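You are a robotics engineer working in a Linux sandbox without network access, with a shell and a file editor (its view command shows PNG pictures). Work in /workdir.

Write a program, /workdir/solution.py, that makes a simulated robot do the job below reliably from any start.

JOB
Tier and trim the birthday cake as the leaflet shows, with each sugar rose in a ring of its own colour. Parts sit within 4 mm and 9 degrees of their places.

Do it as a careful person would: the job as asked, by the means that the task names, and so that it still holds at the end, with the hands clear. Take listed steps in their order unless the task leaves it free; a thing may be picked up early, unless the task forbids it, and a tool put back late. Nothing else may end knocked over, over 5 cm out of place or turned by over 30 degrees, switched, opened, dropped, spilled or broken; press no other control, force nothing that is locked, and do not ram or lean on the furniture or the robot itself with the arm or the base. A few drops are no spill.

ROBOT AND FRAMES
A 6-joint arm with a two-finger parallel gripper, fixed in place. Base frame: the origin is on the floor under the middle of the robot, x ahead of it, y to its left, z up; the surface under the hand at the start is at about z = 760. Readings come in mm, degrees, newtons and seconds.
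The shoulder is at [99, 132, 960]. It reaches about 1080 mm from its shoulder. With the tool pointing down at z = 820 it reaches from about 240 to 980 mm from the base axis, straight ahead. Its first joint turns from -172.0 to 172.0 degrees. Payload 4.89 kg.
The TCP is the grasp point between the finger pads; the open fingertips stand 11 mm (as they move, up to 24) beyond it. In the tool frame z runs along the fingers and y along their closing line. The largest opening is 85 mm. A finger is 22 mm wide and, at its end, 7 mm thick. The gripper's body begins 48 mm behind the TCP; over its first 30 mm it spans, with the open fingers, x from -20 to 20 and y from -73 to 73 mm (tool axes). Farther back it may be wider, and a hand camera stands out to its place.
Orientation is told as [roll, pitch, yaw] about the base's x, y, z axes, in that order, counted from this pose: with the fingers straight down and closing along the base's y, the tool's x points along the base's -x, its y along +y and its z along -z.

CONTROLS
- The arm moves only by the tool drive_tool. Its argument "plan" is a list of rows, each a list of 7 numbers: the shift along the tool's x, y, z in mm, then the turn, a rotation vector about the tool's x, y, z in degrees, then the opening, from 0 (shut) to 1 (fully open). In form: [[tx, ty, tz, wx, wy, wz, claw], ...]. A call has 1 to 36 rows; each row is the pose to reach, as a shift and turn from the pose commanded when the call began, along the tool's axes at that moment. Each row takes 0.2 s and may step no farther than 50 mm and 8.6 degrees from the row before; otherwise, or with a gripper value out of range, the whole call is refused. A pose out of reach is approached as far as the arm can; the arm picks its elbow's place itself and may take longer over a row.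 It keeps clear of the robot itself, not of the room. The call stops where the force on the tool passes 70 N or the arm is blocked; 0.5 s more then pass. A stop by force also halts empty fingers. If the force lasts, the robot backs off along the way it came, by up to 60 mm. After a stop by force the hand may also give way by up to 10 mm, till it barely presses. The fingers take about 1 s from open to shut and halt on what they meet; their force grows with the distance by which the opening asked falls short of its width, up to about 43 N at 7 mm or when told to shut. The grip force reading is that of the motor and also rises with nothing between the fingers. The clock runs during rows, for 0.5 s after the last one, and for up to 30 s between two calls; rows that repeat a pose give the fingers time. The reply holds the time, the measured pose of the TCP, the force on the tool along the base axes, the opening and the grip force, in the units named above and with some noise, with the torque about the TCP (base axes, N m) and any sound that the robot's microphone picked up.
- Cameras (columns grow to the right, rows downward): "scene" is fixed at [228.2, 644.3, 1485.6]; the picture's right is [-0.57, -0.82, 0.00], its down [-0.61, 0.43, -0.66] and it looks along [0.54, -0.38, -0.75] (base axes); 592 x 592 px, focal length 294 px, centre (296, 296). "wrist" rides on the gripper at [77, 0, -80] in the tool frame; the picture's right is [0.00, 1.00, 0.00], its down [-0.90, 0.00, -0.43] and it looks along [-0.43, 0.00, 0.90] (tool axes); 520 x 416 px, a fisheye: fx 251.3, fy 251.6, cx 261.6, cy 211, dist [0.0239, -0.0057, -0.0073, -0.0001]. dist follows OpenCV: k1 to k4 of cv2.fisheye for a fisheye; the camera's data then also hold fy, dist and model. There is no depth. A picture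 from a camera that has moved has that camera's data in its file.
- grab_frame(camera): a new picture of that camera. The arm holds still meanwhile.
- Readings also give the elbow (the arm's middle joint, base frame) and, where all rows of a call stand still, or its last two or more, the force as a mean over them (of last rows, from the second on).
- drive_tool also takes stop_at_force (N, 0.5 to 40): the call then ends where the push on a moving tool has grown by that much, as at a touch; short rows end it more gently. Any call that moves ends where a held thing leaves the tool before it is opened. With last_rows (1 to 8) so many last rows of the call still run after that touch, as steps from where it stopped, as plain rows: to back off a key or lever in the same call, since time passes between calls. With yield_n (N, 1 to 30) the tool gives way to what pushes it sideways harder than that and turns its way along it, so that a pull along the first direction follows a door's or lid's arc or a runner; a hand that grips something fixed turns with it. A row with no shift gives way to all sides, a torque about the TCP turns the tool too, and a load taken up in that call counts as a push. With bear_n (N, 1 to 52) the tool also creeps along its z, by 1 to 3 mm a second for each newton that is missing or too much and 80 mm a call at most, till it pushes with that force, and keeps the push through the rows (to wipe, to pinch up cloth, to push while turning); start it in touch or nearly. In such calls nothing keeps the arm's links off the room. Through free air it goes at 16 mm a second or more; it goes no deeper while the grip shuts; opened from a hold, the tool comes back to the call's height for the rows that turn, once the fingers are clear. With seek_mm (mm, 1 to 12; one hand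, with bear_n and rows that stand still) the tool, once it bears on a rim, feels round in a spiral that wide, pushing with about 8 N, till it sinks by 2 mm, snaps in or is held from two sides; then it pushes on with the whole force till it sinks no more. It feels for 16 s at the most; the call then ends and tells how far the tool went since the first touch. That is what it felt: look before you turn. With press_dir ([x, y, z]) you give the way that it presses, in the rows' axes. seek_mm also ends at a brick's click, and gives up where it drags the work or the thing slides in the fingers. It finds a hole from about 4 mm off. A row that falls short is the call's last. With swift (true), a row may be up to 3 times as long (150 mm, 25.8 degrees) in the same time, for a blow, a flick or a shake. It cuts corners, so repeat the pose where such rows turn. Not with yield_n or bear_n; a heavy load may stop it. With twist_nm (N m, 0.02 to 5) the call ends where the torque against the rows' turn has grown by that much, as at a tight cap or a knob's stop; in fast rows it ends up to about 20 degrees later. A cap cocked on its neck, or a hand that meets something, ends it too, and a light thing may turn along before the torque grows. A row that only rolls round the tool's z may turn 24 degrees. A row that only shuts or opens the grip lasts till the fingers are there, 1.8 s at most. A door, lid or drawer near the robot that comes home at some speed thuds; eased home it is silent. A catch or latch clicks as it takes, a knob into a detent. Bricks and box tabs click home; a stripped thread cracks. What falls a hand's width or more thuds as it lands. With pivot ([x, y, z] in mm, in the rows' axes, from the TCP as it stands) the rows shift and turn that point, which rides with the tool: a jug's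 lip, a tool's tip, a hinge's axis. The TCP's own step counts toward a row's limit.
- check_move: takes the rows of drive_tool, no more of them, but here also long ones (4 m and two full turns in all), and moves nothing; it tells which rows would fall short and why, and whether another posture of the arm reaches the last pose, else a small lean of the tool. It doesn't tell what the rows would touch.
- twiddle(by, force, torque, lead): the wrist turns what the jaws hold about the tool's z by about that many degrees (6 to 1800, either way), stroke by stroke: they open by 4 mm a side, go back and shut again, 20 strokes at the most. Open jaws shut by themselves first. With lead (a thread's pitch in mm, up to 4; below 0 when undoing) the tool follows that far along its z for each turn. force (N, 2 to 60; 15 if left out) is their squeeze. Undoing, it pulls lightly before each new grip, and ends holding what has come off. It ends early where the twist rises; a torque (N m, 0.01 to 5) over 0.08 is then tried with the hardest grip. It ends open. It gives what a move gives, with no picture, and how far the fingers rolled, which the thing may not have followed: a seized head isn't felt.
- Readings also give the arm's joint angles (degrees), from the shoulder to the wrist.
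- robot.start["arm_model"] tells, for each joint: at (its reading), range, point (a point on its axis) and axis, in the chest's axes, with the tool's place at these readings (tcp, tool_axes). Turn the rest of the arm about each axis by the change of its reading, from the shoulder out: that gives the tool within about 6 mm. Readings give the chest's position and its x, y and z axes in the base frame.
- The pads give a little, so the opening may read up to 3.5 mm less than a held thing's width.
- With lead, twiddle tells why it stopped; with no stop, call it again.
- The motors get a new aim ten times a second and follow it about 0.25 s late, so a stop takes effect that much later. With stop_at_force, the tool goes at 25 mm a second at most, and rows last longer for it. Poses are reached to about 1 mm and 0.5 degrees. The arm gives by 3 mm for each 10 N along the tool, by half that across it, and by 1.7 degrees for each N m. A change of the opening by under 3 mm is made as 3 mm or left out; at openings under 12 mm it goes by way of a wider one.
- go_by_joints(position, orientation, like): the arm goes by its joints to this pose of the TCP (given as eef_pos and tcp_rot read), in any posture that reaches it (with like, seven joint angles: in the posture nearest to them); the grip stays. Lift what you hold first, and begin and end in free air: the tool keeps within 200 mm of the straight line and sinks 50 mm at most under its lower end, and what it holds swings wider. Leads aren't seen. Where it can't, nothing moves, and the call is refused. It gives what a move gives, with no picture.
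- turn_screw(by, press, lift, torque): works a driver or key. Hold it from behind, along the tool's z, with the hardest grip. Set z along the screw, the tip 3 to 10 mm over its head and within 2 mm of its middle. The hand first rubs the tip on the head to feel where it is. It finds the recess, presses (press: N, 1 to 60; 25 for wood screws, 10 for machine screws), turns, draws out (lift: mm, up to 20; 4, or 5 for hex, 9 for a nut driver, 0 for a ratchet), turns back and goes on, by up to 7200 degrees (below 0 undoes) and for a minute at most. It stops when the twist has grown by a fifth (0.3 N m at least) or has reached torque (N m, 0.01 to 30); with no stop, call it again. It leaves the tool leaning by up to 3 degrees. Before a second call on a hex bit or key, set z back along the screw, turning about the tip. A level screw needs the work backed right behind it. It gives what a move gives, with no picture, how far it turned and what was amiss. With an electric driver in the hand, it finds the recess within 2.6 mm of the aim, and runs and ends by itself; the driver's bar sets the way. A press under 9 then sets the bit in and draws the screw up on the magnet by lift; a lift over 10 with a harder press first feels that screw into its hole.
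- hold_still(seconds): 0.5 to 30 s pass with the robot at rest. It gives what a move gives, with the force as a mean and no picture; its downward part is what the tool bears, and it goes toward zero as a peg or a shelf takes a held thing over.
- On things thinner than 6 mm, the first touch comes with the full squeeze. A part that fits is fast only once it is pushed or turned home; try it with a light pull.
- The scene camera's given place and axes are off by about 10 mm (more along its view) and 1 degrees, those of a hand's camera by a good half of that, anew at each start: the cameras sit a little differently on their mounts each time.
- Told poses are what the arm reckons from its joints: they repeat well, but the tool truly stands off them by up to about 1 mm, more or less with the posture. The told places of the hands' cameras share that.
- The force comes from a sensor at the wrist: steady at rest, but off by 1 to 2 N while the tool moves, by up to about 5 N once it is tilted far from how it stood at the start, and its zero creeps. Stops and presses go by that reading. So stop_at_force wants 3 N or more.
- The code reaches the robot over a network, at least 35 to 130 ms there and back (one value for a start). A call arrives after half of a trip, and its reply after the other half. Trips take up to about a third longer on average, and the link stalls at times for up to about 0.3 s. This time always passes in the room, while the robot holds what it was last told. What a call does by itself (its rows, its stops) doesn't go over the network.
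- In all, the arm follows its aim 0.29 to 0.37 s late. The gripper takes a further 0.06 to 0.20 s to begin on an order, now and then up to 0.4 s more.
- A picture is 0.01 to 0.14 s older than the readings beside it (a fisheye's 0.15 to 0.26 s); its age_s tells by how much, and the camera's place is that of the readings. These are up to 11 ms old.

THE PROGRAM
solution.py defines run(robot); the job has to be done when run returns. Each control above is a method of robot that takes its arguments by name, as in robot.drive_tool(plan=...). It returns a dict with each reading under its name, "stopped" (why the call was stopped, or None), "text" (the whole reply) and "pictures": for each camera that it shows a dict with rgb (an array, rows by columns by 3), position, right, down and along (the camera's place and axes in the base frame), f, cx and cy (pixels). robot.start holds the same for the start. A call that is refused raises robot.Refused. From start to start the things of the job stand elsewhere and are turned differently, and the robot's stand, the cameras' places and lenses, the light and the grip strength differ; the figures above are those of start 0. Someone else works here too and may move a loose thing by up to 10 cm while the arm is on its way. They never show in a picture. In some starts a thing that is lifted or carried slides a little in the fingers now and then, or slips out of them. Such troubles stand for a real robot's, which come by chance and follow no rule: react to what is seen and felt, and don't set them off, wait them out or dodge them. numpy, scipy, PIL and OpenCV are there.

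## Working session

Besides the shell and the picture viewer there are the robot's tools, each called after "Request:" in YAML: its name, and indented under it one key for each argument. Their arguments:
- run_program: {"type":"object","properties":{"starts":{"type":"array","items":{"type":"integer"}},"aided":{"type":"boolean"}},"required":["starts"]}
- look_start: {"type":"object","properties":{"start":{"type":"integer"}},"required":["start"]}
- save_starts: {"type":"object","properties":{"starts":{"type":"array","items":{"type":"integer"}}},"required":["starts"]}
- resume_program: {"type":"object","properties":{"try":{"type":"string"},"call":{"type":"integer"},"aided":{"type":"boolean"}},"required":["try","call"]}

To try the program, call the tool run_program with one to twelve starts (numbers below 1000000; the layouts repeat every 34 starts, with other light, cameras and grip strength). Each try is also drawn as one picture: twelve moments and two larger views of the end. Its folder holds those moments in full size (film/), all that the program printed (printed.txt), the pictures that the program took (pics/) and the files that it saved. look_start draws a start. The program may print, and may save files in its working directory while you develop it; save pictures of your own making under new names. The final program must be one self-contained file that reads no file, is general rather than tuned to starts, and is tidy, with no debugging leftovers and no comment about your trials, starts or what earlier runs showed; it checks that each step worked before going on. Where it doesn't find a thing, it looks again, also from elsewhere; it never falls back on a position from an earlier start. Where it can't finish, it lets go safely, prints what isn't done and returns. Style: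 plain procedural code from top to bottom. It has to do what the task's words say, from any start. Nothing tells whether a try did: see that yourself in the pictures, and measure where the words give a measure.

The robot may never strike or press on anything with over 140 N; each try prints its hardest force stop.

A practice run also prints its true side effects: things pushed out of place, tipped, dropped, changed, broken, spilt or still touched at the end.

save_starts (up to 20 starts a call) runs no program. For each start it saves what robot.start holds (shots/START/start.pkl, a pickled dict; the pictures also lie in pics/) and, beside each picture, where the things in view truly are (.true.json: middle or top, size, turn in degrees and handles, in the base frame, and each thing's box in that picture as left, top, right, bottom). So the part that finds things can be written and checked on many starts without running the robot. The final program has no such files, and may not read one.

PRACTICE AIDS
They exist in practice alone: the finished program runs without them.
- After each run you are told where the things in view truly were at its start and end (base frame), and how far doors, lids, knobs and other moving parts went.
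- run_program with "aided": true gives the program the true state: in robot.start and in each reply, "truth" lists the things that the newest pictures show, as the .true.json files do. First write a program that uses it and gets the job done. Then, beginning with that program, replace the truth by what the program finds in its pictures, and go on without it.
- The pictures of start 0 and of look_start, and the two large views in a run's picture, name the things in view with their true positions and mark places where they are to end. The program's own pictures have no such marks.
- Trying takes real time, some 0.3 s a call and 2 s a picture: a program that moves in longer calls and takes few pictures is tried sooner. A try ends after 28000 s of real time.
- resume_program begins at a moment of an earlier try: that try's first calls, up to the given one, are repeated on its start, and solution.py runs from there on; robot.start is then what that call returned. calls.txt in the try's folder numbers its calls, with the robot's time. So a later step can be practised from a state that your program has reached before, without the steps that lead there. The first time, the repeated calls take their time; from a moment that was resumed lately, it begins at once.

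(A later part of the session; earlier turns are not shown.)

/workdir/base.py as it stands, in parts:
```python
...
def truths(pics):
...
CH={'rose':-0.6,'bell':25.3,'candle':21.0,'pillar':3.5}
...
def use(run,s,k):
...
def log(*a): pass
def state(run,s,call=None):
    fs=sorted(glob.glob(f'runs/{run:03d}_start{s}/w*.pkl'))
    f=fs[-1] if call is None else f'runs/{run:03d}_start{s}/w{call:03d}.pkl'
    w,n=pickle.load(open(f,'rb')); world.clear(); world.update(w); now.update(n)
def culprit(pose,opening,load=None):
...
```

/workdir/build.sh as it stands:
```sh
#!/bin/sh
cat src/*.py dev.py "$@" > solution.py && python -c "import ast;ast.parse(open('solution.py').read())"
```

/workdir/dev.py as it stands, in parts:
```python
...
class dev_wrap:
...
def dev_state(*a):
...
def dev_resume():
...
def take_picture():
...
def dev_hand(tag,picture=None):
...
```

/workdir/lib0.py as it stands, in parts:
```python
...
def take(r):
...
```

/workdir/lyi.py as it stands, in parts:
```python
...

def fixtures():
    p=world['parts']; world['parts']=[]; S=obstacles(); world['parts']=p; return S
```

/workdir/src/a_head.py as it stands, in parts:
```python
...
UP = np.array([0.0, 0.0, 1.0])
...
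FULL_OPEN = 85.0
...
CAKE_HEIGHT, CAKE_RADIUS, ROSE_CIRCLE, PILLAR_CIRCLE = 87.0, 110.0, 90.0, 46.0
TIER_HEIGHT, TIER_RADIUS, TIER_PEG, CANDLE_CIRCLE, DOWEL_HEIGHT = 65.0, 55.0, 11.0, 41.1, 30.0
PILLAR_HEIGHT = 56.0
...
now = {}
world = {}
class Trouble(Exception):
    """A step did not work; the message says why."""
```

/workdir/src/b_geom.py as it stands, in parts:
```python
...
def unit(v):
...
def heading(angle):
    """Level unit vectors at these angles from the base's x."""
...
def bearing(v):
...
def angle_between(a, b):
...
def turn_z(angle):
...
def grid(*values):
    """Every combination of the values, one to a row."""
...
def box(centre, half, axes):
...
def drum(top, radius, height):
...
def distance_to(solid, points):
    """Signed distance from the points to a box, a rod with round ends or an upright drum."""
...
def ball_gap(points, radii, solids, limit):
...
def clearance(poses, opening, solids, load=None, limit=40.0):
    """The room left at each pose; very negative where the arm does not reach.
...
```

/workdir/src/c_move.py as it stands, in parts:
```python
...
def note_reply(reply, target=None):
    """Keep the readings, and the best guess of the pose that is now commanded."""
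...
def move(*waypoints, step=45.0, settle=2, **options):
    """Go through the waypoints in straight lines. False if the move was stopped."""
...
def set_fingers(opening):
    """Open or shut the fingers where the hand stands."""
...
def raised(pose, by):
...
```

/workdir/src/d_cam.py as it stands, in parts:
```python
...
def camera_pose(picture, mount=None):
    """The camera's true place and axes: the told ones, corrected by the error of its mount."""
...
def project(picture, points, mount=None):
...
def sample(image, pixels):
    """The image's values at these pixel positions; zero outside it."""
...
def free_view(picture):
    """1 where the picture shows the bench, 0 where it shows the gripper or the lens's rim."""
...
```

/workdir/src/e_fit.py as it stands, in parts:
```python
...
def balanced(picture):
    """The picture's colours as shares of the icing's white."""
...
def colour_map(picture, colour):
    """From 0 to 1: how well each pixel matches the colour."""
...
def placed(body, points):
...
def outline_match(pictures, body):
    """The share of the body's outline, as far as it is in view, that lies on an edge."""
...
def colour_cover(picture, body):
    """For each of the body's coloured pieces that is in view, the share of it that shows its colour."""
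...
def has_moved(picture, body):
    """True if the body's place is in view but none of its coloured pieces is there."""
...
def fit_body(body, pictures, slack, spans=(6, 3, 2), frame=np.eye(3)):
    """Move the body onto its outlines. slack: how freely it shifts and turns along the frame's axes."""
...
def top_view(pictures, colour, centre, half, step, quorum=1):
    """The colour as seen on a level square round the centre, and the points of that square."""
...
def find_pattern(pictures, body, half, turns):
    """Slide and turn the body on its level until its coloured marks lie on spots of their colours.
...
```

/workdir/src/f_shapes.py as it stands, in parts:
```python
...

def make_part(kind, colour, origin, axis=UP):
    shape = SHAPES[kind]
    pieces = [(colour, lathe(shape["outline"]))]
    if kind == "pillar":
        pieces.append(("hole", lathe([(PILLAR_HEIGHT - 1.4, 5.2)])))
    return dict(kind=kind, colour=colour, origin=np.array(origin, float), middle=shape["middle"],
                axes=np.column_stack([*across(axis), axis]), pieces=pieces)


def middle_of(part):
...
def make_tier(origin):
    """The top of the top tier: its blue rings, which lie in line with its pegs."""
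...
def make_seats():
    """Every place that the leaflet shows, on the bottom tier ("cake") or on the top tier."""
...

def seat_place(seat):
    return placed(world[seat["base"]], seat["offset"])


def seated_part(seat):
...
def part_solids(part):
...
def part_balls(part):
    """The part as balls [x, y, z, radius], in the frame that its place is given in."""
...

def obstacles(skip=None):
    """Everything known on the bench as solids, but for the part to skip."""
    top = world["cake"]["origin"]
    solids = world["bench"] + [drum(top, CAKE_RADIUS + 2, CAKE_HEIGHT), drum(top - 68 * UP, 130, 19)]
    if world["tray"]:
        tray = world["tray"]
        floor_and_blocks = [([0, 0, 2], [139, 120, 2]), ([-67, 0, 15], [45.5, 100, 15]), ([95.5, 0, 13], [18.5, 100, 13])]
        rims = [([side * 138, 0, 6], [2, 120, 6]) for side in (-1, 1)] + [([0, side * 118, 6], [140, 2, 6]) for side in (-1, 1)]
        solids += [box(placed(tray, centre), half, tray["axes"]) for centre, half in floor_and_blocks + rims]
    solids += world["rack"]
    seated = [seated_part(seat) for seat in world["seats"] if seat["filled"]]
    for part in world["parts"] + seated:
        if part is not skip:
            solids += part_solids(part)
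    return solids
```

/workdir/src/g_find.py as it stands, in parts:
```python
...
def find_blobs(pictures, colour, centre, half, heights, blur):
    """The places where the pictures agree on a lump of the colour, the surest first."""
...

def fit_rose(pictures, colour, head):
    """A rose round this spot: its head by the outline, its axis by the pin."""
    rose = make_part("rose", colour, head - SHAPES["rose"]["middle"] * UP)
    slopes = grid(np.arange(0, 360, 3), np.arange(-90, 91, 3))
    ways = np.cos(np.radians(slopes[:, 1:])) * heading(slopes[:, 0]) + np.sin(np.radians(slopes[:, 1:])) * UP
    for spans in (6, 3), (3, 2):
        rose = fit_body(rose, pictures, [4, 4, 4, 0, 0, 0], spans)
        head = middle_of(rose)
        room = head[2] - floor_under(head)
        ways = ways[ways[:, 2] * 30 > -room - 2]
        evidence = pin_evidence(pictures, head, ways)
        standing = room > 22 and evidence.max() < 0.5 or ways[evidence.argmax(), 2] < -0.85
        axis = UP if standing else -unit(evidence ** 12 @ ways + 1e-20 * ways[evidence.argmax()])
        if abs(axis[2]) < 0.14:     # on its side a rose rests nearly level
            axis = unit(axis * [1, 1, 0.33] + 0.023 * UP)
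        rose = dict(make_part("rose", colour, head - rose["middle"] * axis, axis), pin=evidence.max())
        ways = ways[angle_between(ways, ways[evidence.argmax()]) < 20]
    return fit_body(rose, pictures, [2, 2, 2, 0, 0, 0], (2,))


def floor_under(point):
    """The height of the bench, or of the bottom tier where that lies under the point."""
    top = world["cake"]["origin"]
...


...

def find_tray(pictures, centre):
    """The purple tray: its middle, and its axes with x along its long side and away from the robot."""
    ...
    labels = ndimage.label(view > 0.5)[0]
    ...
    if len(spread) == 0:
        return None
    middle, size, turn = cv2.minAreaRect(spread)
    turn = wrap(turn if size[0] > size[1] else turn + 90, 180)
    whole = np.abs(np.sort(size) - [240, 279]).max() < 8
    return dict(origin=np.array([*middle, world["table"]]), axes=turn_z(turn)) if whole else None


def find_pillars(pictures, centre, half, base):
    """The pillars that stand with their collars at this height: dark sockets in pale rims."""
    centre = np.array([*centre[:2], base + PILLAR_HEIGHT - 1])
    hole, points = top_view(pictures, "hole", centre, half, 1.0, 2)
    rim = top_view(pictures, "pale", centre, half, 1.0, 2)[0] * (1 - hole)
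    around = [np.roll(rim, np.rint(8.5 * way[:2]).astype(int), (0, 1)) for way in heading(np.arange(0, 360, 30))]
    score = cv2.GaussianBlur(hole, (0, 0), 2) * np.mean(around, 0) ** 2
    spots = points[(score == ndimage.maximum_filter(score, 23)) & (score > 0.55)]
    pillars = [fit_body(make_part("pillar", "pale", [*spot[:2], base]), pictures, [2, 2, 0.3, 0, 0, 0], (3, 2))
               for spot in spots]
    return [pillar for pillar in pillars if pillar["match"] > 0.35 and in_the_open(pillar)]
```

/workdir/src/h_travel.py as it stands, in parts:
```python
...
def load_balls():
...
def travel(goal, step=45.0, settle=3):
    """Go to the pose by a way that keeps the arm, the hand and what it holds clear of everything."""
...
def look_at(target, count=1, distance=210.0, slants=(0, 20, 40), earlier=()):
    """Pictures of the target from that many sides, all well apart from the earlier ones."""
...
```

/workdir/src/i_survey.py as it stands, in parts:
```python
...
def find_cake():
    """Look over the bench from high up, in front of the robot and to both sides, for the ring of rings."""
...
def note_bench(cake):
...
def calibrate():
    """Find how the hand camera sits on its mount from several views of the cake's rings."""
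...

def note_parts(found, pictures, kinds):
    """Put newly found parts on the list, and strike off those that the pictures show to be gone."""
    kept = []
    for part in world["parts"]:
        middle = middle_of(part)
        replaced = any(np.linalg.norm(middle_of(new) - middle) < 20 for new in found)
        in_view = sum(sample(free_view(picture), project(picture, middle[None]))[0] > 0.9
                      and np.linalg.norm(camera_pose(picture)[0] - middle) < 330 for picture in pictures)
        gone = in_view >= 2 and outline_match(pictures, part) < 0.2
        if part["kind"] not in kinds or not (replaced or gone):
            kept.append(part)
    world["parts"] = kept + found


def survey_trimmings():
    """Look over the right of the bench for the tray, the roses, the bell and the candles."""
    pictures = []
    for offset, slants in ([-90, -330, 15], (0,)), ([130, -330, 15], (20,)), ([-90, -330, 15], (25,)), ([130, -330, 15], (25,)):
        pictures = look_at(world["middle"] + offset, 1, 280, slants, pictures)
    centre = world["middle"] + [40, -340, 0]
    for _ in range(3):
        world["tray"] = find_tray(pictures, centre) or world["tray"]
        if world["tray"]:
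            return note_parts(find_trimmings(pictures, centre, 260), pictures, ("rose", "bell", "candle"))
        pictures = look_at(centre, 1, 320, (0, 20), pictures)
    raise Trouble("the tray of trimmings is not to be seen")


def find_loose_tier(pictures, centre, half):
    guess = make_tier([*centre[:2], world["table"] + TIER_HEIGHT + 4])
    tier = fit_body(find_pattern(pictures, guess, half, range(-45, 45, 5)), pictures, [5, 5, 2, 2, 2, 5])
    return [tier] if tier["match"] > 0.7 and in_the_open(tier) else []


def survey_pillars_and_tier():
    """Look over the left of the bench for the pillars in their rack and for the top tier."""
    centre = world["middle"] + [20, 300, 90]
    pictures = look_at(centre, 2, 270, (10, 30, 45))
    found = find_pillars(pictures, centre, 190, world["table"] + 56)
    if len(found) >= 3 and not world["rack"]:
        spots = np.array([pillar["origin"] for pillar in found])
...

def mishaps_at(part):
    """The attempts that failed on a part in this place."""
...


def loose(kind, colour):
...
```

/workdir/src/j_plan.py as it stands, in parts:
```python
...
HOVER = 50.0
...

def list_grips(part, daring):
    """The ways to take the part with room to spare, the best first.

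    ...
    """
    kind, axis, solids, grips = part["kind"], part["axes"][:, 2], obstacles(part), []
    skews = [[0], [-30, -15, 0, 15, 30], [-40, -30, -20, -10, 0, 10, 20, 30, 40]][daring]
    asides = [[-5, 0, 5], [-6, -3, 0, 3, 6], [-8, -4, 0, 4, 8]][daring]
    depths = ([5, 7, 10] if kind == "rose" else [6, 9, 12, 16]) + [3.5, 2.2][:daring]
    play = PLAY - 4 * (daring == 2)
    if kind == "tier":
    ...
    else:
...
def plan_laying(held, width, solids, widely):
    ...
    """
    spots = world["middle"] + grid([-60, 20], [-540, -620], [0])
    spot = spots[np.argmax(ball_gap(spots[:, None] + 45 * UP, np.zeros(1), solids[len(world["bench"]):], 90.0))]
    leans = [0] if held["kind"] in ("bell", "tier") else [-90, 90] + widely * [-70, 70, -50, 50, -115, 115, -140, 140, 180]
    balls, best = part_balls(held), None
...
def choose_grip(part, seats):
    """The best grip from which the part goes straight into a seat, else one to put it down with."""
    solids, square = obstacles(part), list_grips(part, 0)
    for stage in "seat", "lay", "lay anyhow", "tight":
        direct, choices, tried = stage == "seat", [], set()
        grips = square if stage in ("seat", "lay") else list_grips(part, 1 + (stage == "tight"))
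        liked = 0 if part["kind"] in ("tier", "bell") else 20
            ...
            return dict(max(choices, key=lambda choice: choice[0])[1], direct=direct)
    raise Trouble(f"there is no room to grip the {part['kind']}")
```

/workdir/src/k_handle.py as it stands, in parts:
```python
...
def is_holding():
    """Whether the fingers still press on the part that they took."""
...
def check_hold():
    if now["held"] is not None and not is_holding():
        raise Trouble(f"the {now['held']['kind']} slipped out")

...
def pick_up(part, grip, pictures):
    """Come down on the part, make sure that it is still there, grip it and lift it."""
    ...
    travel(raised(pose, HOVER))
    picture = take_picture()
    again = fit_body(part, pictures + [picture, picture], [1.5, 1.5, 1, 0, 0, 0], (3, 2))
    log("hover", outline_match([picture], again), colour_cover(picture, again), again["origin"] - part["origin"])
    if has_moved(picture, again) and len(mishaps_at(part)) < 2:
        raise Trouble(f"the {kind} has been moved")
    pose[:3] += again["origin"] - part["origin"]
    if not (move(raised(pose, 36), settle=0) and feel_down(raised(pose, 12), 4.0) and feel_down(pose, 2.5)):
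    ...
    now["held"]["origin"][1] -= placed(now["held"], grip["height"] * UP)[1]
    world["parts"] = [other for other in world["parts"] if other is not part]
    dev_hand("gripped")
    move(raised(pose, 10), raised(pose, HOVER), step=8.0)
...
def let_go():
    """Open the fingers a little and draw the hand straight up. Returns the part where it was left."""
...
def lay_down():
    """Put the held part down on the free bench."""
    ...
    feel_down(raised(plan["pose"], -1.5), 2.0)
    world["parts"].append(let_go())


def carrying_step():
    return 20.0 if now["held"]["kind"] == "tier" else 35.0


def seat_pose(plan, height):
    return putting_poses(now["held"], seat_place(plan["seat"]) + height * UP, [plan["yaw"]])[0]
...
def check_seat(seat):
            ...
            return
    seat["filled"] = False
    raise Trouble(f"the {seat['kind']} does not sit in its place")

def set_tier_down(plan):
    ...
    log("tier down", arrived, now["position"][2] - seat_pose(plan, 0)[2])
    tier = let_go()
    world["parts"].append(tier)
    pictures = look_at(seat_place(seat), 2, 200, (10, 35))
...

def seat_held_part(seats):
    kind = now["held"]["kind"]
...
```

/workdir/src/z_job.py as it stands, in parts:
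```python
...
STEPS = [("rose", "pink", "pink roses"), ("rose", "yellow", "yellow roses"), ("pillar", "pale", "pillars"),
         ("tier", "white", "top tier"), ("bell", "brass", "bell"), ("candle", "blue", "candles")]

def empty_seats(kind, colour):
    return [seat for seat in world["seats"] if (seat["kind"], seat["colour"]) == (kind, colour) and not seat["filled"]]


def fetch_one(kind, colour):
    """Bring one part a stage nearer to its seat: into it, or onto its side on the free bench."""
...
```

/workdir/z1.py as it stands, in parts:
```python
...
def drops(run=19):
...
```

View /workdir/v/d.png

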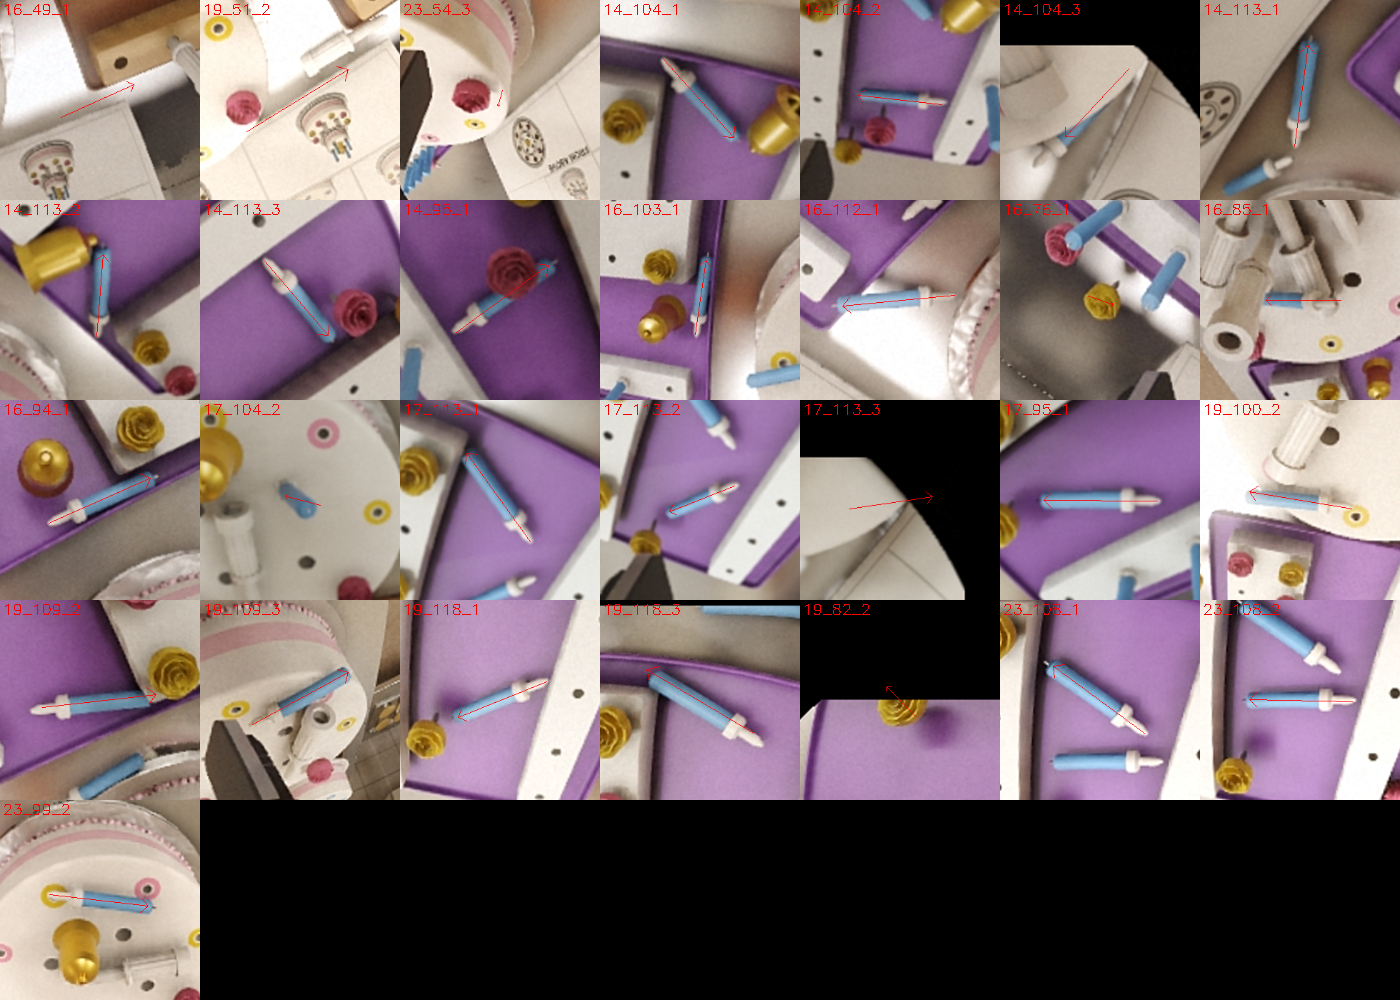

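```bash
cd /workdir && cp -r src src_v1 && python - <<'E'
def edit(p,*pairs):
    s=open(p).read()
    for a,b in pairs:
        assert a in s,(p,a)
        s=s.replace(a,b)
    open(p,'w').write(s)
def between(p,a,b,new):
    s=open(p).read(); i=s.index(a); j=s.index(b) if b else len(s)
    open(p,'w').write(s[:i]+new+s[j:])

edit('src/f_shapes.py',('''

def make_part(kind, colour, origin, axis=UP):''','''
# The side views of the longer parts, by which they are found once they have fallen over.
#   flank: (height, radius)       tinted: the heights that show the part's colour
SIDE_VIEWS = {
    "bell": dict(flank=[(0, 19), (2, 19), (11, 14.3), (38, 14), (43, 10.5), (43.1, 4), (50, 3.5)], tinted=(0, 50)),
    "candle": dict(flank=[(-16, 2.4), (-0.1, 2.4), (0, 7.3), (7, 7.3), (7.1, 5.5), (59, 5.5)], tinted=(7, 59)),
    "pillar": dict(flank=[(-48, 1.5), (-39, 6), (-0.1, 6), (0, 12), (4, 12), (4.1, 10), (43.9, 10), (44, 12), (56, 12)],
                   tinted=(-48, 56)),
}

# How far from upright each part rests on its side.
RESTING_LEAN = {"rose": 88.0, "bell": 98.0, "candle": 92.0, "pillar": 90.0}


def make_part(kind, colour, origin, axis=UP):'''),
('''def seat_place(seat):''','''def empty_seats(kind, colour):
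    return [seat for seat in world["seats"] if (seat["kind"], seat["colour"]) == (kind, colour) and not seat["filled"]]


def seat_place(seat):'''))
between('src/f_shapes.py','def obstacles(skip=None):',None,'''def fixtures():
    """The bench, the tray, the rack and the cake as far as it is built, as solids."""
    top = world["cake"]["origin"]
    solids = world["bench"] + world["rack"] + [drum(top, CAKE_RADIUS + 2, CAKE_HEIGHT), drum(top - 68 * UP, 130, 19)]
    if world["tray"]:
        tray = world["tray"]
        boxes = [([0, 0, 2], [139, 120, 2]), ([-67, 0, 15], [45.5, 100, 15]), ([95.5, 0, 13], [18.5, 100, 13])]
        for side in -1, 1:
            boxes += [([side * 138, 0, 6], [2, 120, 6]), ([0, side * 118, 6], [140, 2, 6])]
        solids += [box(placed(tray, centre), half, tray["axes"]) for centre, half in boxes]
    return solids + [solid for seat in world["seats"] if seat["filled"] for solid in part_solids(seated_part(seat))]


def obstacles(*skip):
    """Everything known on the bench as solids, but for the parts to skip."""
    parts = [part for part in world["parts"] if not any(part is other for other in skip)]
    return fixtures() + [solid for part in parts for solid in part_solids(part)]
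''')

edit('src/g_find.py',('''        if abs(axis[2]) < 0.14:     # on its side a rose rests nearly level
            axis = unit(axis * [1, 1, 0.33] + 0.023 * UP)
''',''),('axis = UP if standing else -unit(evidence ** 12 @ ways + 1e-20 * ways[evidence.argmax()])',
'axis = UP if standing else settled("rose", -unit(evidence ** 12 @ ways + 1e-20 * ways[evidence.argmax()]))'),
('def fit_rose(pictures, colour, head):','''def settled(kind, axis):
    """The measured axis of a lying part, drawn toward the lean at which such a part rests if it is near that."""
    lean, resting = angle_between(axis, UP), RESTING_LEAN[kind]
    lean = np.radians((lean + 2 * resting) / 3 if abs(lean - resting) < 9 else lean)
    return np.sin(lean) * heading(bearing(axis)) + np.cos(lean) * UP


def fit_rose(pictures, colour, head):'''))
between('src/g_find.py','def floor_under(point):','def find_tray(','''def floor_under(point, margin=0.0):
    """The height of the bench, or of the tier that lies under the point or within the margin of that."""
    top = world["cake"]["origin"]
    away = np.hypot(*(point - top)[:2]) - margin
    if world["tier"] and away < TIER_RADIUS and point[2] > top[2] + PILLAR_HEIGHT:
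        return world["tier"]["origin"][2]
    return top[2] if away < CAKE_RADIUS else world["table"]


def in_the_open(part):
    """False for what seems to lie in the leaflet, the shelf or the wall."""
    return all(distance_to(solid, middle_of(part)) > 3 for solid in world["bench"])


def find_trimmings(pictures, centre, half, floor):
    """The roses, and the bell and the candles where they stand upright, on this level round the centre."""
    parts, on_bench = [], floor == world["table"]
    feet = floor + np.array([26] if on_bench else [0, 9, 18])
    for spot in find_blobs(pictures, "blue", centre, half, np.arange(feet[0] + 26, feet[-1] + 39, 3), 2):
        parts += [fit_body(make_part("candle", "blue", [*spot[:2], foot]), pictures, [4, 4, 6, 0, 0, 0]) for foot in feet]
    for colour in "yellow", "pink":
        for spot in find_blobs(pictures, colour, centre, half, floor + np.arange(6 if on_bench else 12, 55, 3), 5):
            if floor_under(spot, 25 * on_bench) == floor:
                bell = fit_body(make_part("bell", "brass", [*spot[:2], floor + 3 * on_bench]), pictures, [4, 4, 3, 0, 0, 0])
                parts.append(bell if colour == "yellow" and bell["match"] > 0.6 else fit_rose(pictures, colour, spot))
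    return [part for part in parts if part["match"] > 0.4 and middle_of(part)[2] > floor + 6]


''')
between('src/g_find.py','def find_pillars(',None,'''def find_pillars(pictures, centre, half, base):
    """The pillars that stand with their collars at this height: dark sockets in pale rims."""
    centre = np.array([*centre[:2], base + PILLAR_HEIGHT - 1])
    hole, points = top_view(pictures, "hole", centre, half, 1.0, 2)
    rim = top_view(pictures, "pale", centre, half, 1.0, 2)[0] * (1 - hole)
    around = [np.roll(rim, np.rint(8.5 * way[:2]).astype(int), (0, 1)) for way in heading(np.arange(0, 360, 30))]
    score = cv2.GaussianBlur(hole, (0, 0), 2) * np.mean(around, 0) ** 2
    spots = points[(score == ndimage.maximum_filter(score, 23)) & (score > 0.55)]
    pillars = [fit_body(make_part("pillar", "pale", [*spot[:2], base]), pictures, [2, 2, 0.3, 0, 0, 0], (3, 2))
               for spot in spots]
    return [pillar for pillar in pillars if pillar["match"] > 0.35]


def find_tier(pictures, centre, half, level):
    """The top tier, if it stands with its top at about this level."""
    guess = find_pattern(pictures, make_tier([*centre[:2], level]), half, range(-45, 45, 5))
    tier = fit_body(guess, pictures, [5, 5, 2, 2, 2, 5])
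    return [tier] if tier["match"] > 0.7 else []


def side_view(kind):
    """Heights along the part, its radius at each, and whether it shows its colour there."""
    flank, (low, high) = np.array(SIDE_VIEWS[kind]["flank"]), SIDE_VIEWS[kind]["tinted"]
    heights = np.arange(flank[0, 0] + 1.5, flank[-1, 0], 3.0)
    return heights, np.interp(heights, *flank.T), (heights > low) & (heights < high)


def side_match(pictures, kind, colour, middles, axes):
    """For many placings of a part: from 0 to 1, how well the better pictures show its two flanks there."""
    heights, radii, tinted = side_view(kind)
    spine = middles[:, None] + (heights - heights.mean())[:, None] * axes[:, None]
    offsets = radii[:, None] * [-1, -1, 1, 1] + [-1.4, 1.4, -1.4, 1.4]
    scores = []
    for picture in pictures:
        side = unit(np.cross(axes[:, None], spine - camera_pose(picture)[0]))
        pixels = project(picture, spine[:, :, None] + offsets[..., None] * side[:, :, None])
        rgb = np.log(sample(balanced(picture), pixels) + 0.15)
        step = np.linalg.norm(rgb[:, :, [0, 3]] - rgb[:, :, [1, 2]], axis=-1)
        grain = np.linalg.norm(np.gradient(rgb[:, :, [0, 3]] + rgb[:, :, [1, 2]], axis=1), axis=-1) / 2
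        edge = step / (step + grain + 0.03) * (0.75 + 0.25 * np.tanh(step))
        inner = 0.75 * pixels[:, :, [1, 2]] + 0.25 * pixels[:, :, [2, 1]]
        tint = np.where(tinted[:, None], *[sample(colour_map(picture, name), inner) for name in (colour, "pale")])
        scores.append(np.sqrt(np.mean(edge * tint * sample(free_view(picture), inner), 1).prod(-1)))
    return np.sort(scores, 0)[-max(2, len(pictures) - 1):].mean(0)


def side_guesses(picture, kind, colour, centre, half):
    """The three likeliest ways for the part to lie on the centre's level: (score, middle, axis, line of sight)."""
    radii = side_view(kind)[1]
    flanks = np.zeros((2, 2 * len(radii) - 1, 31), np.float32)
    for flank, sign in zip(flanks, (-1, 1)):
        flank[2 * np.arange(len(radii)), np.rint(15 + sign * radii / 1.5).astype(int)] = 1 / len(radii)
    side = np.arange(-half - 51, half + 52, 1.5)
    square, hub, guesses = grid(side, side, [0]), (len(side) - 1) / 2, []
    pixels = project(picture, centre + square).reshape(len(side), len(side), 2)
    view = np.dstack([np.log(sample(balanced(picture), pixels) + 0.15),
                      sample(colour_map(picture, colour) * free_view(picture), pixels)])
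    for turn in range(0, 180, 5):
        turned = cv2.warpAffine(view, cv2.getRotationMatrix2D((hub, hub), -turn, 1), view.shape[:2])
        grain, step = (np.linalg.norm(slope, axis=-1) for slope in np.gradient(2 * turned[..., :3], axis=(0, 1)))
        edge = step / (step + 2 * grain + 0.03) * cv2.dilate(turned[..., 3], np.ones((1, 3)))
        for end in 1, -1:
            score = np.prod([cv2.filter2D(edge, -1, flank[::end].copy()) for flank in flanks], 0)
            for k in np.flatnonzero((score == cv2.dilate(score, np.ones((41, 41)))) & (score > 0.05)):
                guesses.append((score.flat[k], centre + turn_z(turn) @ square[k], heading(turn)))
    best = []
    for score, middle, axis in sorted(guesses, key=lambda guess: -guess[0]):
        if len(best) < 3 and all(np.linalg.norm(middle - other[1]) > 25 for other in best):
            best.append((score, middle, axis, middle - camera_pose(picture)[0]))
    return best


def fit_side(pictures, kind, colour, middles, axes):
    """The best of these placings of a lying part, refined by ever finer trials round the good ones."""
    chance = np.random.default_rng(0)
    for spread in 3, 2, 2, 1.3, 1, 0.7, 0.5:
        scores = side_match(pictures, kind, colour, middles, axes)
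        good = np.argsort(-scores)[:8]
        middle, axis, picks = middles[good].mean(0), unit(axes[good].mean(0)), chance.choice(good, 100)
        middles = middles[picks] + spread * (0.6 * chance.normal(size=(100, 3)) + chance.normal(size=(100, 1)) * axis)
        axes = unit(axes[picks] + spread * 0.02 * chance.normal(size=(100, 3)))
    axis = settled(kind, axis)
    return dict(make_part(kind, colour, middle - side_view(kind)[0].mean() * axis, axis), match=scores.max())


def find_fallen(pictures, kind, colour, centre, half, floor):
    """The pillars, candles or bells that lie on this level round the centre, or lean on something there."""
    level = np.array([*centre[:2], floor + side_view(kind)[1].max()])
    guesses = [guess for picture in pictures[-4:] for guess in side_guesses(picture, kind, colour, level, half)]
    rise, slope = grid(np.arange(-3, 34, 3), np.arange(-0.6, 0.61, 0.1)).T[..., None]
    found = []
    for _, middle, axis, sight in sorted(guesses, key=lambda guess: -guess[0])[:8]:
        for end in 1, -1:
            part = fit_side(pictures, kind, colour, middle + rise * sight / sight[2],
                            end * unit(axis + slope * sight / sight[2]))
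            balls = part_balls(part)
            resting = -6 < ball_gap(balls[None, :, :3], balls[:, 3], fixtures(), 20.0)[0] < 5
            if part["match"] > 0.54 and abs(part["axes"][2, 2]) < 0.55 and resting:
                found.append(part)
    return found
''')

between('src/i_survey.py','def note_parts(','def mishaps_at(','''def note_parts(found, pictures, kinds):
    """Put newly found parts on the list or in their seats, and strike off those that are seen to be gone."""
    fresh = []
    for part in sorted(filter(in_the_open, found), key=lambda part: (part["kind"] != "bell", -part["match"])):
        seats = [seat for seat in empty_seats(part["kind"], part["colour"]) if world[seat["base"]]]
        seated = [seated_part(seat) for seat in world["seats"] if seat["filled"] and seat["kind"] != "tier"]
        wanted = empty_seats(part["kind"], part["colour"])
        if wanted and all(np.linalg.norm(middle_of(part) - middle_of(other)) > 20 for other in fresh + seated):
            fresh.append(part)
            for seat in seats:
                upright = angle_between(part["axes"][:, 2], UP) < 2
                if upright and np.linalg.norm(part["origin"] - seat_place(seat)) < 3.5:
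                    seat["filled"] = part["seated"] = True
                    world["tier"] = part if part["kind"] == "tier" else world["tier"]
    kept = []
    for part in world["parts"]:
        middle = middle_of(part)
        replaced = any(np.linalg.norm(middle_of(new) - middle) < 20 for new in fresh)
        in_view = sum(sample(free_view(picture), project(picture, middle[None]))[0] > 0.9
                      and np.linalg.norm(camera_pose(picture)[0] - middle) < 330 for picture in pictures)
        gone = in_view >= 2 and shows_outline(part) and outline_match(pictures, part) < 0.2
        if part["kind"] not in kinds or not (replaced or gone):
            kept.append(part)
    world["parts"] = kept + [part for part in fresh if "seated" not in part]


def shows_outline(part):
    """False for a lying pillar, which may be white on white."""
    return part["kind"] != "pillar" or part["axes"][2, 2] > 0.9


def find_parts(kind, colour, pictures, centre, half, anywhere):
    """Note the parts that the pictures show round the centre: as they are laid out, or also fallen and on the cake."""
    table, top, found = world["table"], world["cake"]["origin"][2], []
    floors = {table} | {floor_under(np.array([*centre[:2], z]), half) for z in (top, top + 200) if anywhere}
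    for floor in floors:
        if kind == "pillar":
            for height in [56] + anywhere * [51] if floor == table else range(0, 50, 7):
                found += find_pillars(pictures, centre, half, floor + height)
        elif kind == "tier":
            for height in [TIER_HEIGHT + 4] if floor == table else [110, 116, 122]:
                found += find_tier(pictures, centre, half, floor + height)
        else:
            found += find_trimmings(pictures, centre, half, floor)
        if anywhere and kind in SIDE_VIEWS:
            found += find_fallen(pictures, kind, colour, centre, half, floor)
    note_parts(found, pictures, (kind,) if kind in ("pillar", "tier") else ("rose", "bell", "candle"))


def survey_trimmings():
    """Look over the right of the bench for the tray, the roses, the bell and the candles."""
    pictures, centre = [], world["middle"] + [40, -340, 0]
    for ahead, slant in (-90, 0), (130, 20), (-90, 25), (130, 25):
        pictures = look_at(world["middle"] + [ahead, -330, 15], 1, 280, (slant,), pictures)
    for _ in range(3):
        world["tray"] = find_tray(pictures, centre)
        if world["tray"]:
            return find_parts("rose", "pink", pictures, centre, 260, False)
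        pictures = look_at(centre, 1, 320, (0, 20), pictures)
    raise Trouble("the tray of trimmings is not to be seen")


def survey_pillars_and_tier():
    """Look over the left of the bench for the pillars in their rack and for the top tier."""
    pictures, centre = [], world["middle"] + [20, 300, 90]
    for count in 2, 1, 1:
        pictures = look_at(centre, count, 270, (10, 30, 45), pictures)
        find_parts("pillar", "pale", pictures, centre, 190, False)
        find_parts("tier", "white", pictures, centre, 220, False)
        spots = np.array([pillar["origin"] for pillar in loose("pillar", "pale")])
        if len(spots) == 4 and loose("tier", "white"):
            break
    if len(spots) >= 2:
        axes = turn_z(bearing(np.linalg.svd(spots - spots.mean(0))[2][0]))
        world["rack"] = [box(spots.mean(0) - 37 * UP, [110 + 28 * (4 - len(spots)), 21, 19], axes)]


def search(kind, colour):
    """Look where a part was lost; while none of its kind is known, go on over the whole bench."""
    lost, world["lost"] = world["lost"], None
    spots = [world["middle"] + offset for offset in grid([-90, 120], [-560, -340, -150, 150, 340], [0])]
    spots = sorted(spots + [world["cake"]["origin"]],
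                   key=lambda spot: np.linalg.norm(spot - (now["position"] if lost is None else lost)))
    for spot in spots if lost is None else [lost] + spots:
        spot = np.array([*spot[:2], floor_under(spot + 200 * UP) + 25])
        find_parts(kind, colour, look_at(spot, 3, 240, (0, 15, 30)), spot, 150, True)
        log("search", spot - world["middle"], [middle_of(part).round().tolist() for part in loose(kind, colour)])
        if loose(kind, colour) or not empty_seats(kind, colour):
            return
    raise Missing(f"a {kind} is not to be found")


def look_closely(part):
    """The part as measured from close by, or the like of it nearby if it has been moved."""
    kind, colour = part["kind"], part["colour"]
    for _ in range(3):
        centre, pictures = middle_of(part), []
        standing = part["axes"][2, 2] > 0.99
        astray = floor_under(centre) > world["table"] or not standing and kind in SIDE_VIEWS
        slants = (0, 20, 40, 50) if kind == "pillar" and standing else (0, 20, 40)
        for count in 2, 1, 1:
            pictures = look_at(centre, count, 200, slants, pictures)
            find_parts(kind, colour, pictures, centre, 120, astray)
            like = [other for other in loose(kind, colour) if np.linalg.norm(middle_of(other) - centre) < 150]
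            near = min(like, key=lambda other: np.linalg.norm(middle_of(other) - centre), default=None)
            if near is None or near is part:
                astray = True
            elif np.linalg.norm(middle_of(near) - centre) > 30:
                break
            elif near["axes"][2, 2] > 0.99 or len(pictures) > (2 if near.get("pin", 1) > 0.4 else 3):
                return near, pictures
        if near is None or near is part:
            break
        part = near
    forget(part)
    raise Trouble(f"the {kind} is not where it was")


def forget(part):
    world["parts"] = [other for other in world["parts"] if other is not part]


''')
edit('src/a_head.py',('''    """A step did not work; the message says why."""
''','''    """A step did not work; the message says why."""


class Missing(Trouble):
    """A part is nowhere on the bench."""
'''))

edit('src/j_plan.py',('def list_grips(part, daring):','def list_grips(part, daring, solids):'),
('kind, axis, solids, grips = part["kind"], part["axes"][:, 2], obstacles(part), []','kind, axis, grips = part["kind"], part["axes"][:, 2], []'),
('''    asides = [[-5, 0, 5], [-6, -3, 0, 3, 6], [-8, -4, 0, 4, 8]][daring]
    depths = ([5, 7, 10] if kind == "rose" else [6, 9, 12, 16]) + [3.5, 2.2][:daring]
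''','''    slim = kind == "candle" and axis[2] < 0.9
    asides = [-8, -4, 0, 4, 8] if slim or daring == 2 else [-6, -3, 0, 3, 6] if daring else [-5, 0, 5]
    depths = ([5, 7, 10] if kind == "rose" or slim else [6, 9, 12, 16]) + [3.5, 2.2][:daring + slim]
'''),
('''    """The best grip from which the part goes straight into a seat, else one to put it down with."""
    solids, square = obstacles(part), list_grips(part, 0)
''','''    """The best grip from which the part goes straight into a seat, else one to put it down with, else None."""
    solids = obstacles(part)
    square = list_grips(part, 0, solids)
'''),('list_grips(part, 1 + (stage == "tight"))','list_grips(part, 1 + (stage == "tight"), solids)'),
('''    raise Trouble(f"there is no room to grip the {part['kind']}")''','''    return None


def find_hindrance(part):
    """The loose neighbour without which the part could be gripped, if there is one."""
    for other in sorted(world["parts"], key=lambda other: np.linalg.norm(middle_of(other) - middle_of(part)))[1:4]:
        if list_grips(part, 1, obstacles(part, other)):
            return other
    return None'''),
('''    spots = world["middle"] + grid([-60, 20], [-540, -620], [0])
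    spot = spots[np.argmax(ball_gap(spots[:, None] + 45 * UP, np.zeros(1), solids[len(world["bench"]):], 90.0))]
''','''    spots = world["middle"] + grid([-40, 60], [-560, -660], [0])
    spot = spots[np.argmax(ball_gap(spots[:, None] + 45 * UP, np.zeros(1), solids[len(world["bench"]):], 85.0))]
'''))

edit('src/k_handle.py',('''        raise Trouble(f"the {now['held']['kind']} slipped out")''','''        world["lost"] = now["position"]
        raise Trouble(f"the {now['held']['kind']} slipped out")'''),
('''    picture = take_picture()
    again = fit_body(part, pictures + [picture, picture], [1.5, 1.5, 1, 0, 0, 0], (3, 2))
    log("hover", outline_match([picture], again), colour_cover(picture, again), again["origin"] - part["origin"])
    if has_moved(picture, again) and len(mishaps_at(part)) < 2:
        raise Trouble(f"the {kind} has been moved")
''','''    picture, again = take_picture(), part
    if shows_outline(part):
        again = fit_body(part, pictures + [picture, picture], [1.5, 1.5, 1, 0, 0, 0], (3, 2))
        log("hover", outline_match([picture], again), colour_cover(picture, again), again["origin"] - part["origin"])
        if has_moved(picture, again) and len(mishaps_at(part)) < 2:
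            world["lost"] = middle_of(part)
            raise Trouble(f"the {kind} has been moved")
'''),('''    world["parts"] = [other for other in world["parts"] if other is not part]
''','''    forget(part)
'''),
('''    seat["filled"] = False
    raise Trouble(f"the {seat['kind']} does not sit in its place")''','''    seat["filled"], world["lost"] = False, seat_place(seat)
    raise Trouble(f"the {seat['kind']} does not sit in its place")'''))
between('src/k_handle.py','    tier = let_go()\n','def seat_held_part(','''    world["parts"].append(let_go())
    find_parts("tier", "white", look_at(seat_place(seat), 2, 200, (10, 35)), seat_place(seat), 30, True)
    log("tier", world["tier"] and (world["tier"]["origin"] - seat_place(seat)).round(1).tolist())
    if not seat["filled"]:
        raise Trouble("the top tier does not sit on its pillars")


''')
between('src/z_job.py','def empty_seats(',None,'''def take(part, seats):
    """Look at the part and pick it up, for one of the seats if it can go straight there. Returns whether it can."""
    part, pictures = look_closely(part)
    grip = choose_grip(part, seats)
    attempt = dict(place=middle_of(part), pose=None if grip is None else grip["pose"])
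    world["mishaps"].append(attempt)
    if grip is None:
        hindrance = find_hindrance(part) if seats and len(mishaps_at(part)) > 1 else None
        if hindrance is None:
            raise Trouble(f"there is no room to grip the {part['kind']}")
        return take(hindrance, [])
    log("==", part["kind"], part["colour"], part["origin"] - world["middle"], part["axes"][:, 2].round(2).tolist(), part["match"], part.get("pin"), "grip", grip["pose"][3:], grip["width"], grip["slant"], grip["room"], grip["direct"])
    pick_up(part, grip, pictures)
    world["mishaps"].pop()
    return grip["direct"]


def fetch_one(kind, colour):
    """Bring one part a stage nearer to its seat: into it, or to the free bench to be taken up anew."""
    dev_state(kind, colour)
    if world["lost"] is not None or not loose(kind, colour):
        return search(kind, colour)
    part = min(loose(kind, colour), key=lambda part: 3 * len(mishaps_at(part)) + part["axes"][2, 2]
               - 5 * (floor_under(middle_of(part)) > world["table"]))
    if take(part, empty_seats(kind, colour)):
        seat_held_part(empty_seats(kind, colour))
    else:
        lay_down()


def recover():
    """After a mishap: get the hand empty and clear."""
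    if not is_holding():
        now["held"] = None
    if clearance(now["pose"], max(now["opening"], now["width"]), obstacles(), load_balls())[0] < 15:
        move(raised(now["pose"], HOVER), step=8.0)
    if now["held"] is not None:
        lay_down()


def do_step(kind, colour):
    """Fill all the seats of this kind; a setback is met by looking and trying again."""
    searches = 0
    for _ in range(12 + 3 * len(empty_seats(kind, colour))):
        if not empty_seats(kind, colour) or searches == 2:
            break
        try:
            recover()
            fetch_one(kind, colour)
        except Trouble as trouble:
            print(f"Setback: {trouble}.")
            log("SETBACK", str(trouble)); dev_hand("setback")
            searches += isinstance(trouble, Missing)
    if empty_seats(kind, colour):
        raise Trouble(f"the {kind} could not be put in its place")


def check_cake():
    """Look at the finished cake from several sides. False if a rose, the bell or a candle has left its seat."""
    pictures = look_at(world["cake"]["origin"] + 50 * UP, 4, 270, (30, 45))
    for seat in world["seats"]:
        covers = [cover for picture in pictures for cover in colour_cover(picture, seated_part(seat))]
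        log("final", seat["kind"], np.round(covers, 2).tolist())
        if seat["kind"] in ("rose", "bell", "candle") and covers and max(covers) < 0.6:
            seat["filled"], world["lost"] = False, seat_place(seat)
    return all(seat["filled"] for seat in world["seats"])


def finish():
    """Leave nothing in the hand, and the hand clear of the cake."""
    try:
        recover()
        travel([*(world["middle"] + [-80, -300, 320]), 0, 0])
    except Trouble:
        if is_holding():
            move(raised(now["pose"], world["table"] - now["position"][2]), step=3.0, stop_at_force=3.5)
            let_go()


def run(robot):
    now.update(robot=dev_wrap(robot), opening=FULL_OPEN, held=None, mount=np.zeros(6),
               shoulder=np.array(robot.start["chest position"]) + [60, 0, 0])
    world.update(cake=None, tier=None, tray=None, rack=[], parts=[], lost=None, mishaps=[], seats=make_seats())
    note_reply(robot.start)
    try:
        if not dev_resume():
            note_bench(find_cake())
            calibrate()
            log("calibrated", now["mount"], world["cake"]["origin"])
            survey_pillars_and_tier()
            survey_trimmings()
            log("survey", [part["kind"][0] + part["colour"][0] for part in world["parts"]])
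        for _ in range(2):
            for kind, colour, _ in STEPS:
                do_step(kind, colour)
            if check_cake():
                break
    except Trouble as trouble:
        print(f"Stopped: {trouble}.")
    if world["cake"]:
        finish()
    missing = [name for kind, colour, name in STEPS if empty_seats(kind, colour)]
    print("Not done: " + ", ".join(missing) + "." if missing else "The cake is tiered and trimmed.")
''')
E
sed -i 's/world.clear(); world.update(w); now.update(n)/world.clear(); world.update(tier=None,lost=None,mishaps=[]); world.update(w); now.update(n)/' base.py
cat > z6.py <<'E'
exec(open('z1.py').read().split("if __name__")[0])
for s,kind,pos,ks,st in drops()[int(sys.argv[1])::2]:
    state(19,s,st); P=[use(19,s,k) for k in ks]; c=world['middle']+pos*np.array([1,1,0]); c[2]=floor_under(c)+25
    col={'pillar':'pale','candle':'blue','bell':'brass','rose':'yellow'}[kind]
    for x in world['seats']:
        if x['kind']=='done': x.update(kind=dict(pale='pillar',blue='candle',brass='bell',yellow='rose')[x['colour']])
    world['parts']=[]; now['pose']=P[-1]['pose']
    T=[t for t in truths(P) if kind in t['name']]
    t0=time.time(); find_parts(kind,col,P,c,150,True); t1=time.time()-t0; out=[]; used=set()
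    for q in world['parts']:
        if q['kind']!=kind: 
            if floor_under(middle_of(q))>800: out.append('(%s %s on cake)'%(q['colour'],q['kind']))
            continue
        m=placed(q,CH[kind]*UP); d=[np.linalg.norm(m-t['centre']) for t in T]; j=int(np.argmin(d)) if T else -1
        tilt=angle_between(q['axes'][:,2],UP)
        if T and d[j]<20: used.add(j)
        if floor_under(m)<800 and (tilt<5 or kind=='rose'): continue
        if kind in('bell','candle'): world['tier']=None
        seats=[x for x in empty_seats(kind,col)] if kind in('rose','pillar') else [dict(x,base='cake',offset=x['offset']+110*UP) for x in empty_seats(kind,col)]
        g=choose_grip(q,seats); g='none' if g is None else '%s%d'%('D' if g['direct'] else 'L',g['slant'])
        out.append('%.2f%s'%(q['match'],'[d%.0f t%d/%d]'%(d[j],round(tilt),T[j]['tilt']) if T and d[j]<20 else '?%s t%d'%((m-world['middle']).round().astype(int).tolist(),tilt))+g)
    miss=[(t['centre']-world['middle']).round().astype(int).tolist() for j,t in enumerate(T) if j not in used and (t['tilt']>20 or t['centre'][2]>850) and np.abs(t['centre']-c)[:2].max()<150]
    print(s,ks[0],kind[:3],*out,'MISS %s'%miss if miss else '',flush=True)
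E
python z6.py 0 > /tmp/a & python z6.py 1 > /tmp/b; wait; sort -k3,3 -k1,1n -k2,2n /tmp/a /tmp/b
```

```text
14 77 bel 0.65[d2 t100/97]L-83 
16 76 bel 0.61?[168, -293, 28] t57D-47 
17 77 bel 0.94[d1 t0/0]D0 
19 82 bel 0.60[d3 t98/98]none 0.55?[-7, -326, 30] t115none 
23 72 bel 0.96[d1 t0/0]D0 
14 86 can 0.78[d1 t93/92]L83 
14 95 can 0.75?[30, -316, 13] t92none 
14 104 can 0.68?[27, -318, 10] t94none 0.56?[149, -32, 5] t82L-94 MISS [[139, -60, 8]]
14 113 can 0.81?[146, -139, 9] t92L92 0.78?[2, -200, 14] t91D61 0.73?[30, -317, 12] t92none 0.62[d1 t94/92]L84 
16 85 can 
16 94 can 0.80?[-5, -182, 11] t92none 
16 103 can 0.70?[-5, -182, 12] t90none 0.63[d2 t93/92]D22 0.43?[11, -103, 59] t0none 
16 112 can 0.78?[76, -151, 12] t77D62 0.63[d3 t92/92]D21 0.42?[-3, -26, 121] t0D20 
17 86 can (brass bell on cake) 0.63[d3 t93/92]L92 
17 95 can 0.78?[39, -307, 11] t92D62 
17 104 can (brass bell on cake) 0.63?[-46, -44, 103] t0D20 0.62[d2 t92/92]L92 0.41[d17 t0/92]D20 
17 113 can (brass bell on cake) 0.76?[11, -223, 11] t92L-92 0.72?[37, -308, 10] t92D47 0.65?[-39, -39, 129] t0D30 0.40?[-47, -43, 103] t0none 
19 91 can 0.72[d2 t91/92]none 
19 100 can 0.67[d2 t92/92]none 
19 109 can 0.73[d2 t92/92]none 0.63?[-45, -83, 94] t92D-52 0.41?[-35, -87, 113] t0D20 
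19 118 can 0.74?[43, -291, 12] t92L-92 0.70[d1 t93/92]none 
23 81 can (brass bell on cake) 0.78[d1 t93/92]L87 
23 90 can 0.74[d1 t93/92]L-102 
23 99 can (brass bell on cake) 0.67[d1 t93/92]L87 0.67?[-30, -74, 93] t91D31 
23 108 can 0.78?[20, -249, 11] t92D-62 0.78?[32, -293, 12] t92L-92 0.67[d1 t93/92]L-97 
14 41 pil 0.60[d4 t91/90]L91 
14 50 pil 0.68[d3 t90/90]none 0.54[d5 t90/90]D65 
14 59 pil 0.80[d2 t91/90]L111 0.62[d2 t90/90]D65 
14 68 pil 0.78[d1 t91/92]L91 
16 40 pil 0.44[d2 t0/0]D20 
16 49 pil 0.54[d2 t0/0]D20 MISS [[-32, 33, 95]]
16 58 pil 0.63[d2 t0/0]D0 0.45[d1 t0/1]D20 MISS [[-32, 33, 95]]
16 67 pil 0.68[d2 t90/90]D19 0.57[d2 t0/0]D20 0.54[d4 t89/90]D19 MISS [[-32, 33, 95], [7, 9, 98]]
17 41 pil 
17 50 pil 0.75[d4 t107/108]D47 0.44[d1 t0/0]D20 
17 59 pil 0.87[d2 t108/108]D57 0.85[d2 t90/90]D29 MISS [[-6, 106, 139]]
17 68 pil 0.85[d3 t106/108]D56 0.84[d3 t90/90]D30 0.73[d2 t90/90]none MISS [[-5, 107, 139]]
19 42 pil 0.74[d3 t90/90]L84 
19 51 pil 0.73[d4 t90/90]L-104 0.66[d1 t0/1]D20 0.54[d8 t100/90]L102 
19 60 pil 0.79[d2 t90/90]L84 0.73[d1 t0/1]D0 0.65[d1 t0/1]D20 
19 69 pil 0.77[d2 t92/94]L-81 0.72[d3 t90/90]L85 0.57[d6 t76/94]D51 
23 36 pil MISS [[-12, 149, 12]]
23 45 pil 0.78[d2 t89/88]none 0.77[d2 t62/64]D61 
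23 54 pil 0.83[d1 t91/92]L70 0.78[d2 t91/92]none 0.55[d4 t90/92]L-105 MISS [[-16, 147, 12]]
23 63 pil 0.58[d1 t90/90]D64 
14 130 ros 
16 129 ros 
17 122 ros (brass bell on cake) 0.74[d18 t76/88]D40 (blue candle on cake) 
17 131 ros (brass bell on cake) 0.82[d2 t51/65]D20 (blue candle on cake) 
19 130 ros 
23 118 ros (brass bell on cake) 
23 127 ros (brass bell on cake) 0.92[d1 t0/2]D0 
```

```bash
cd /workdir && cat > ed.py <<'E'
def edit(p,*pairs):
    s=open(p).read()
    for a,b in pairs:
        assert a in s,(p,a)
        s=s.replace(a,b)
    open(p,'w').write(s)
def between(p,a,b,new):
    s=open(p).read(); i=s.index(a); j=s.index(b,i) if b else len(s)
    open(p,'w').write(s[:i]+new+s[j:])
E
python - <<'E'
from ed import *
edit('src/g_find.py',('if part["match"] > 0.4 and middle_of(part)[2] > floor + 6]','if part["match"] > (0.4 if on_bench else 0.5) and middle_of(part)[2] > floor + 6]'),
('abs(part["axes"][2, 2]) < 0.55','abs(part["axes"][2, 2]) < 0.5'))
edit('src/z_job.py',('''    grip = choose_grip(part, seats)
''','''    doubtful = part["axes"][2, 2] < 0.99 and part.get("pin", 1) < 0.4 and floor_under(middle_of(part)) > world["table"]
    grip = choose_grip(part, [] if doubtful else seats)
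'''))
E
cat > e9.py <<'E'


_todo={'pillar':2,'candle':2,'bell':1,'rose':1}
_seat=seat_held_part
def seat_held_part(seats):
    kind=now['held']['kind']; rng=np.random.default_rng(int(now['position'][0]*100))
    if _todo.get(kind,0)>0 and (kind=='bell' or len(seats)%2==0) and now['held']['origin'] is not None and not world.get('skip'):
        _todo[kind]-=1; world['skip']=True
        if kind=='rose':
            travel(seat_pose(dict(seat=dict(base='cake',offset=np.array([10.,20,0])),yaw=0),35)+[0,0,0,0,15])
        else:
            move(now['pose']+[*rng.uniform(-12,12,2),8,0,rng.uniform(-7,7)])
        set_fingers(45); now['robot'].hold_still(seconds=2); log('FORCED DROP',kind); check_hold()
    _seat(seats); world['skip']=False
E
./build.sh e9.py
```

```text
(no output)
```

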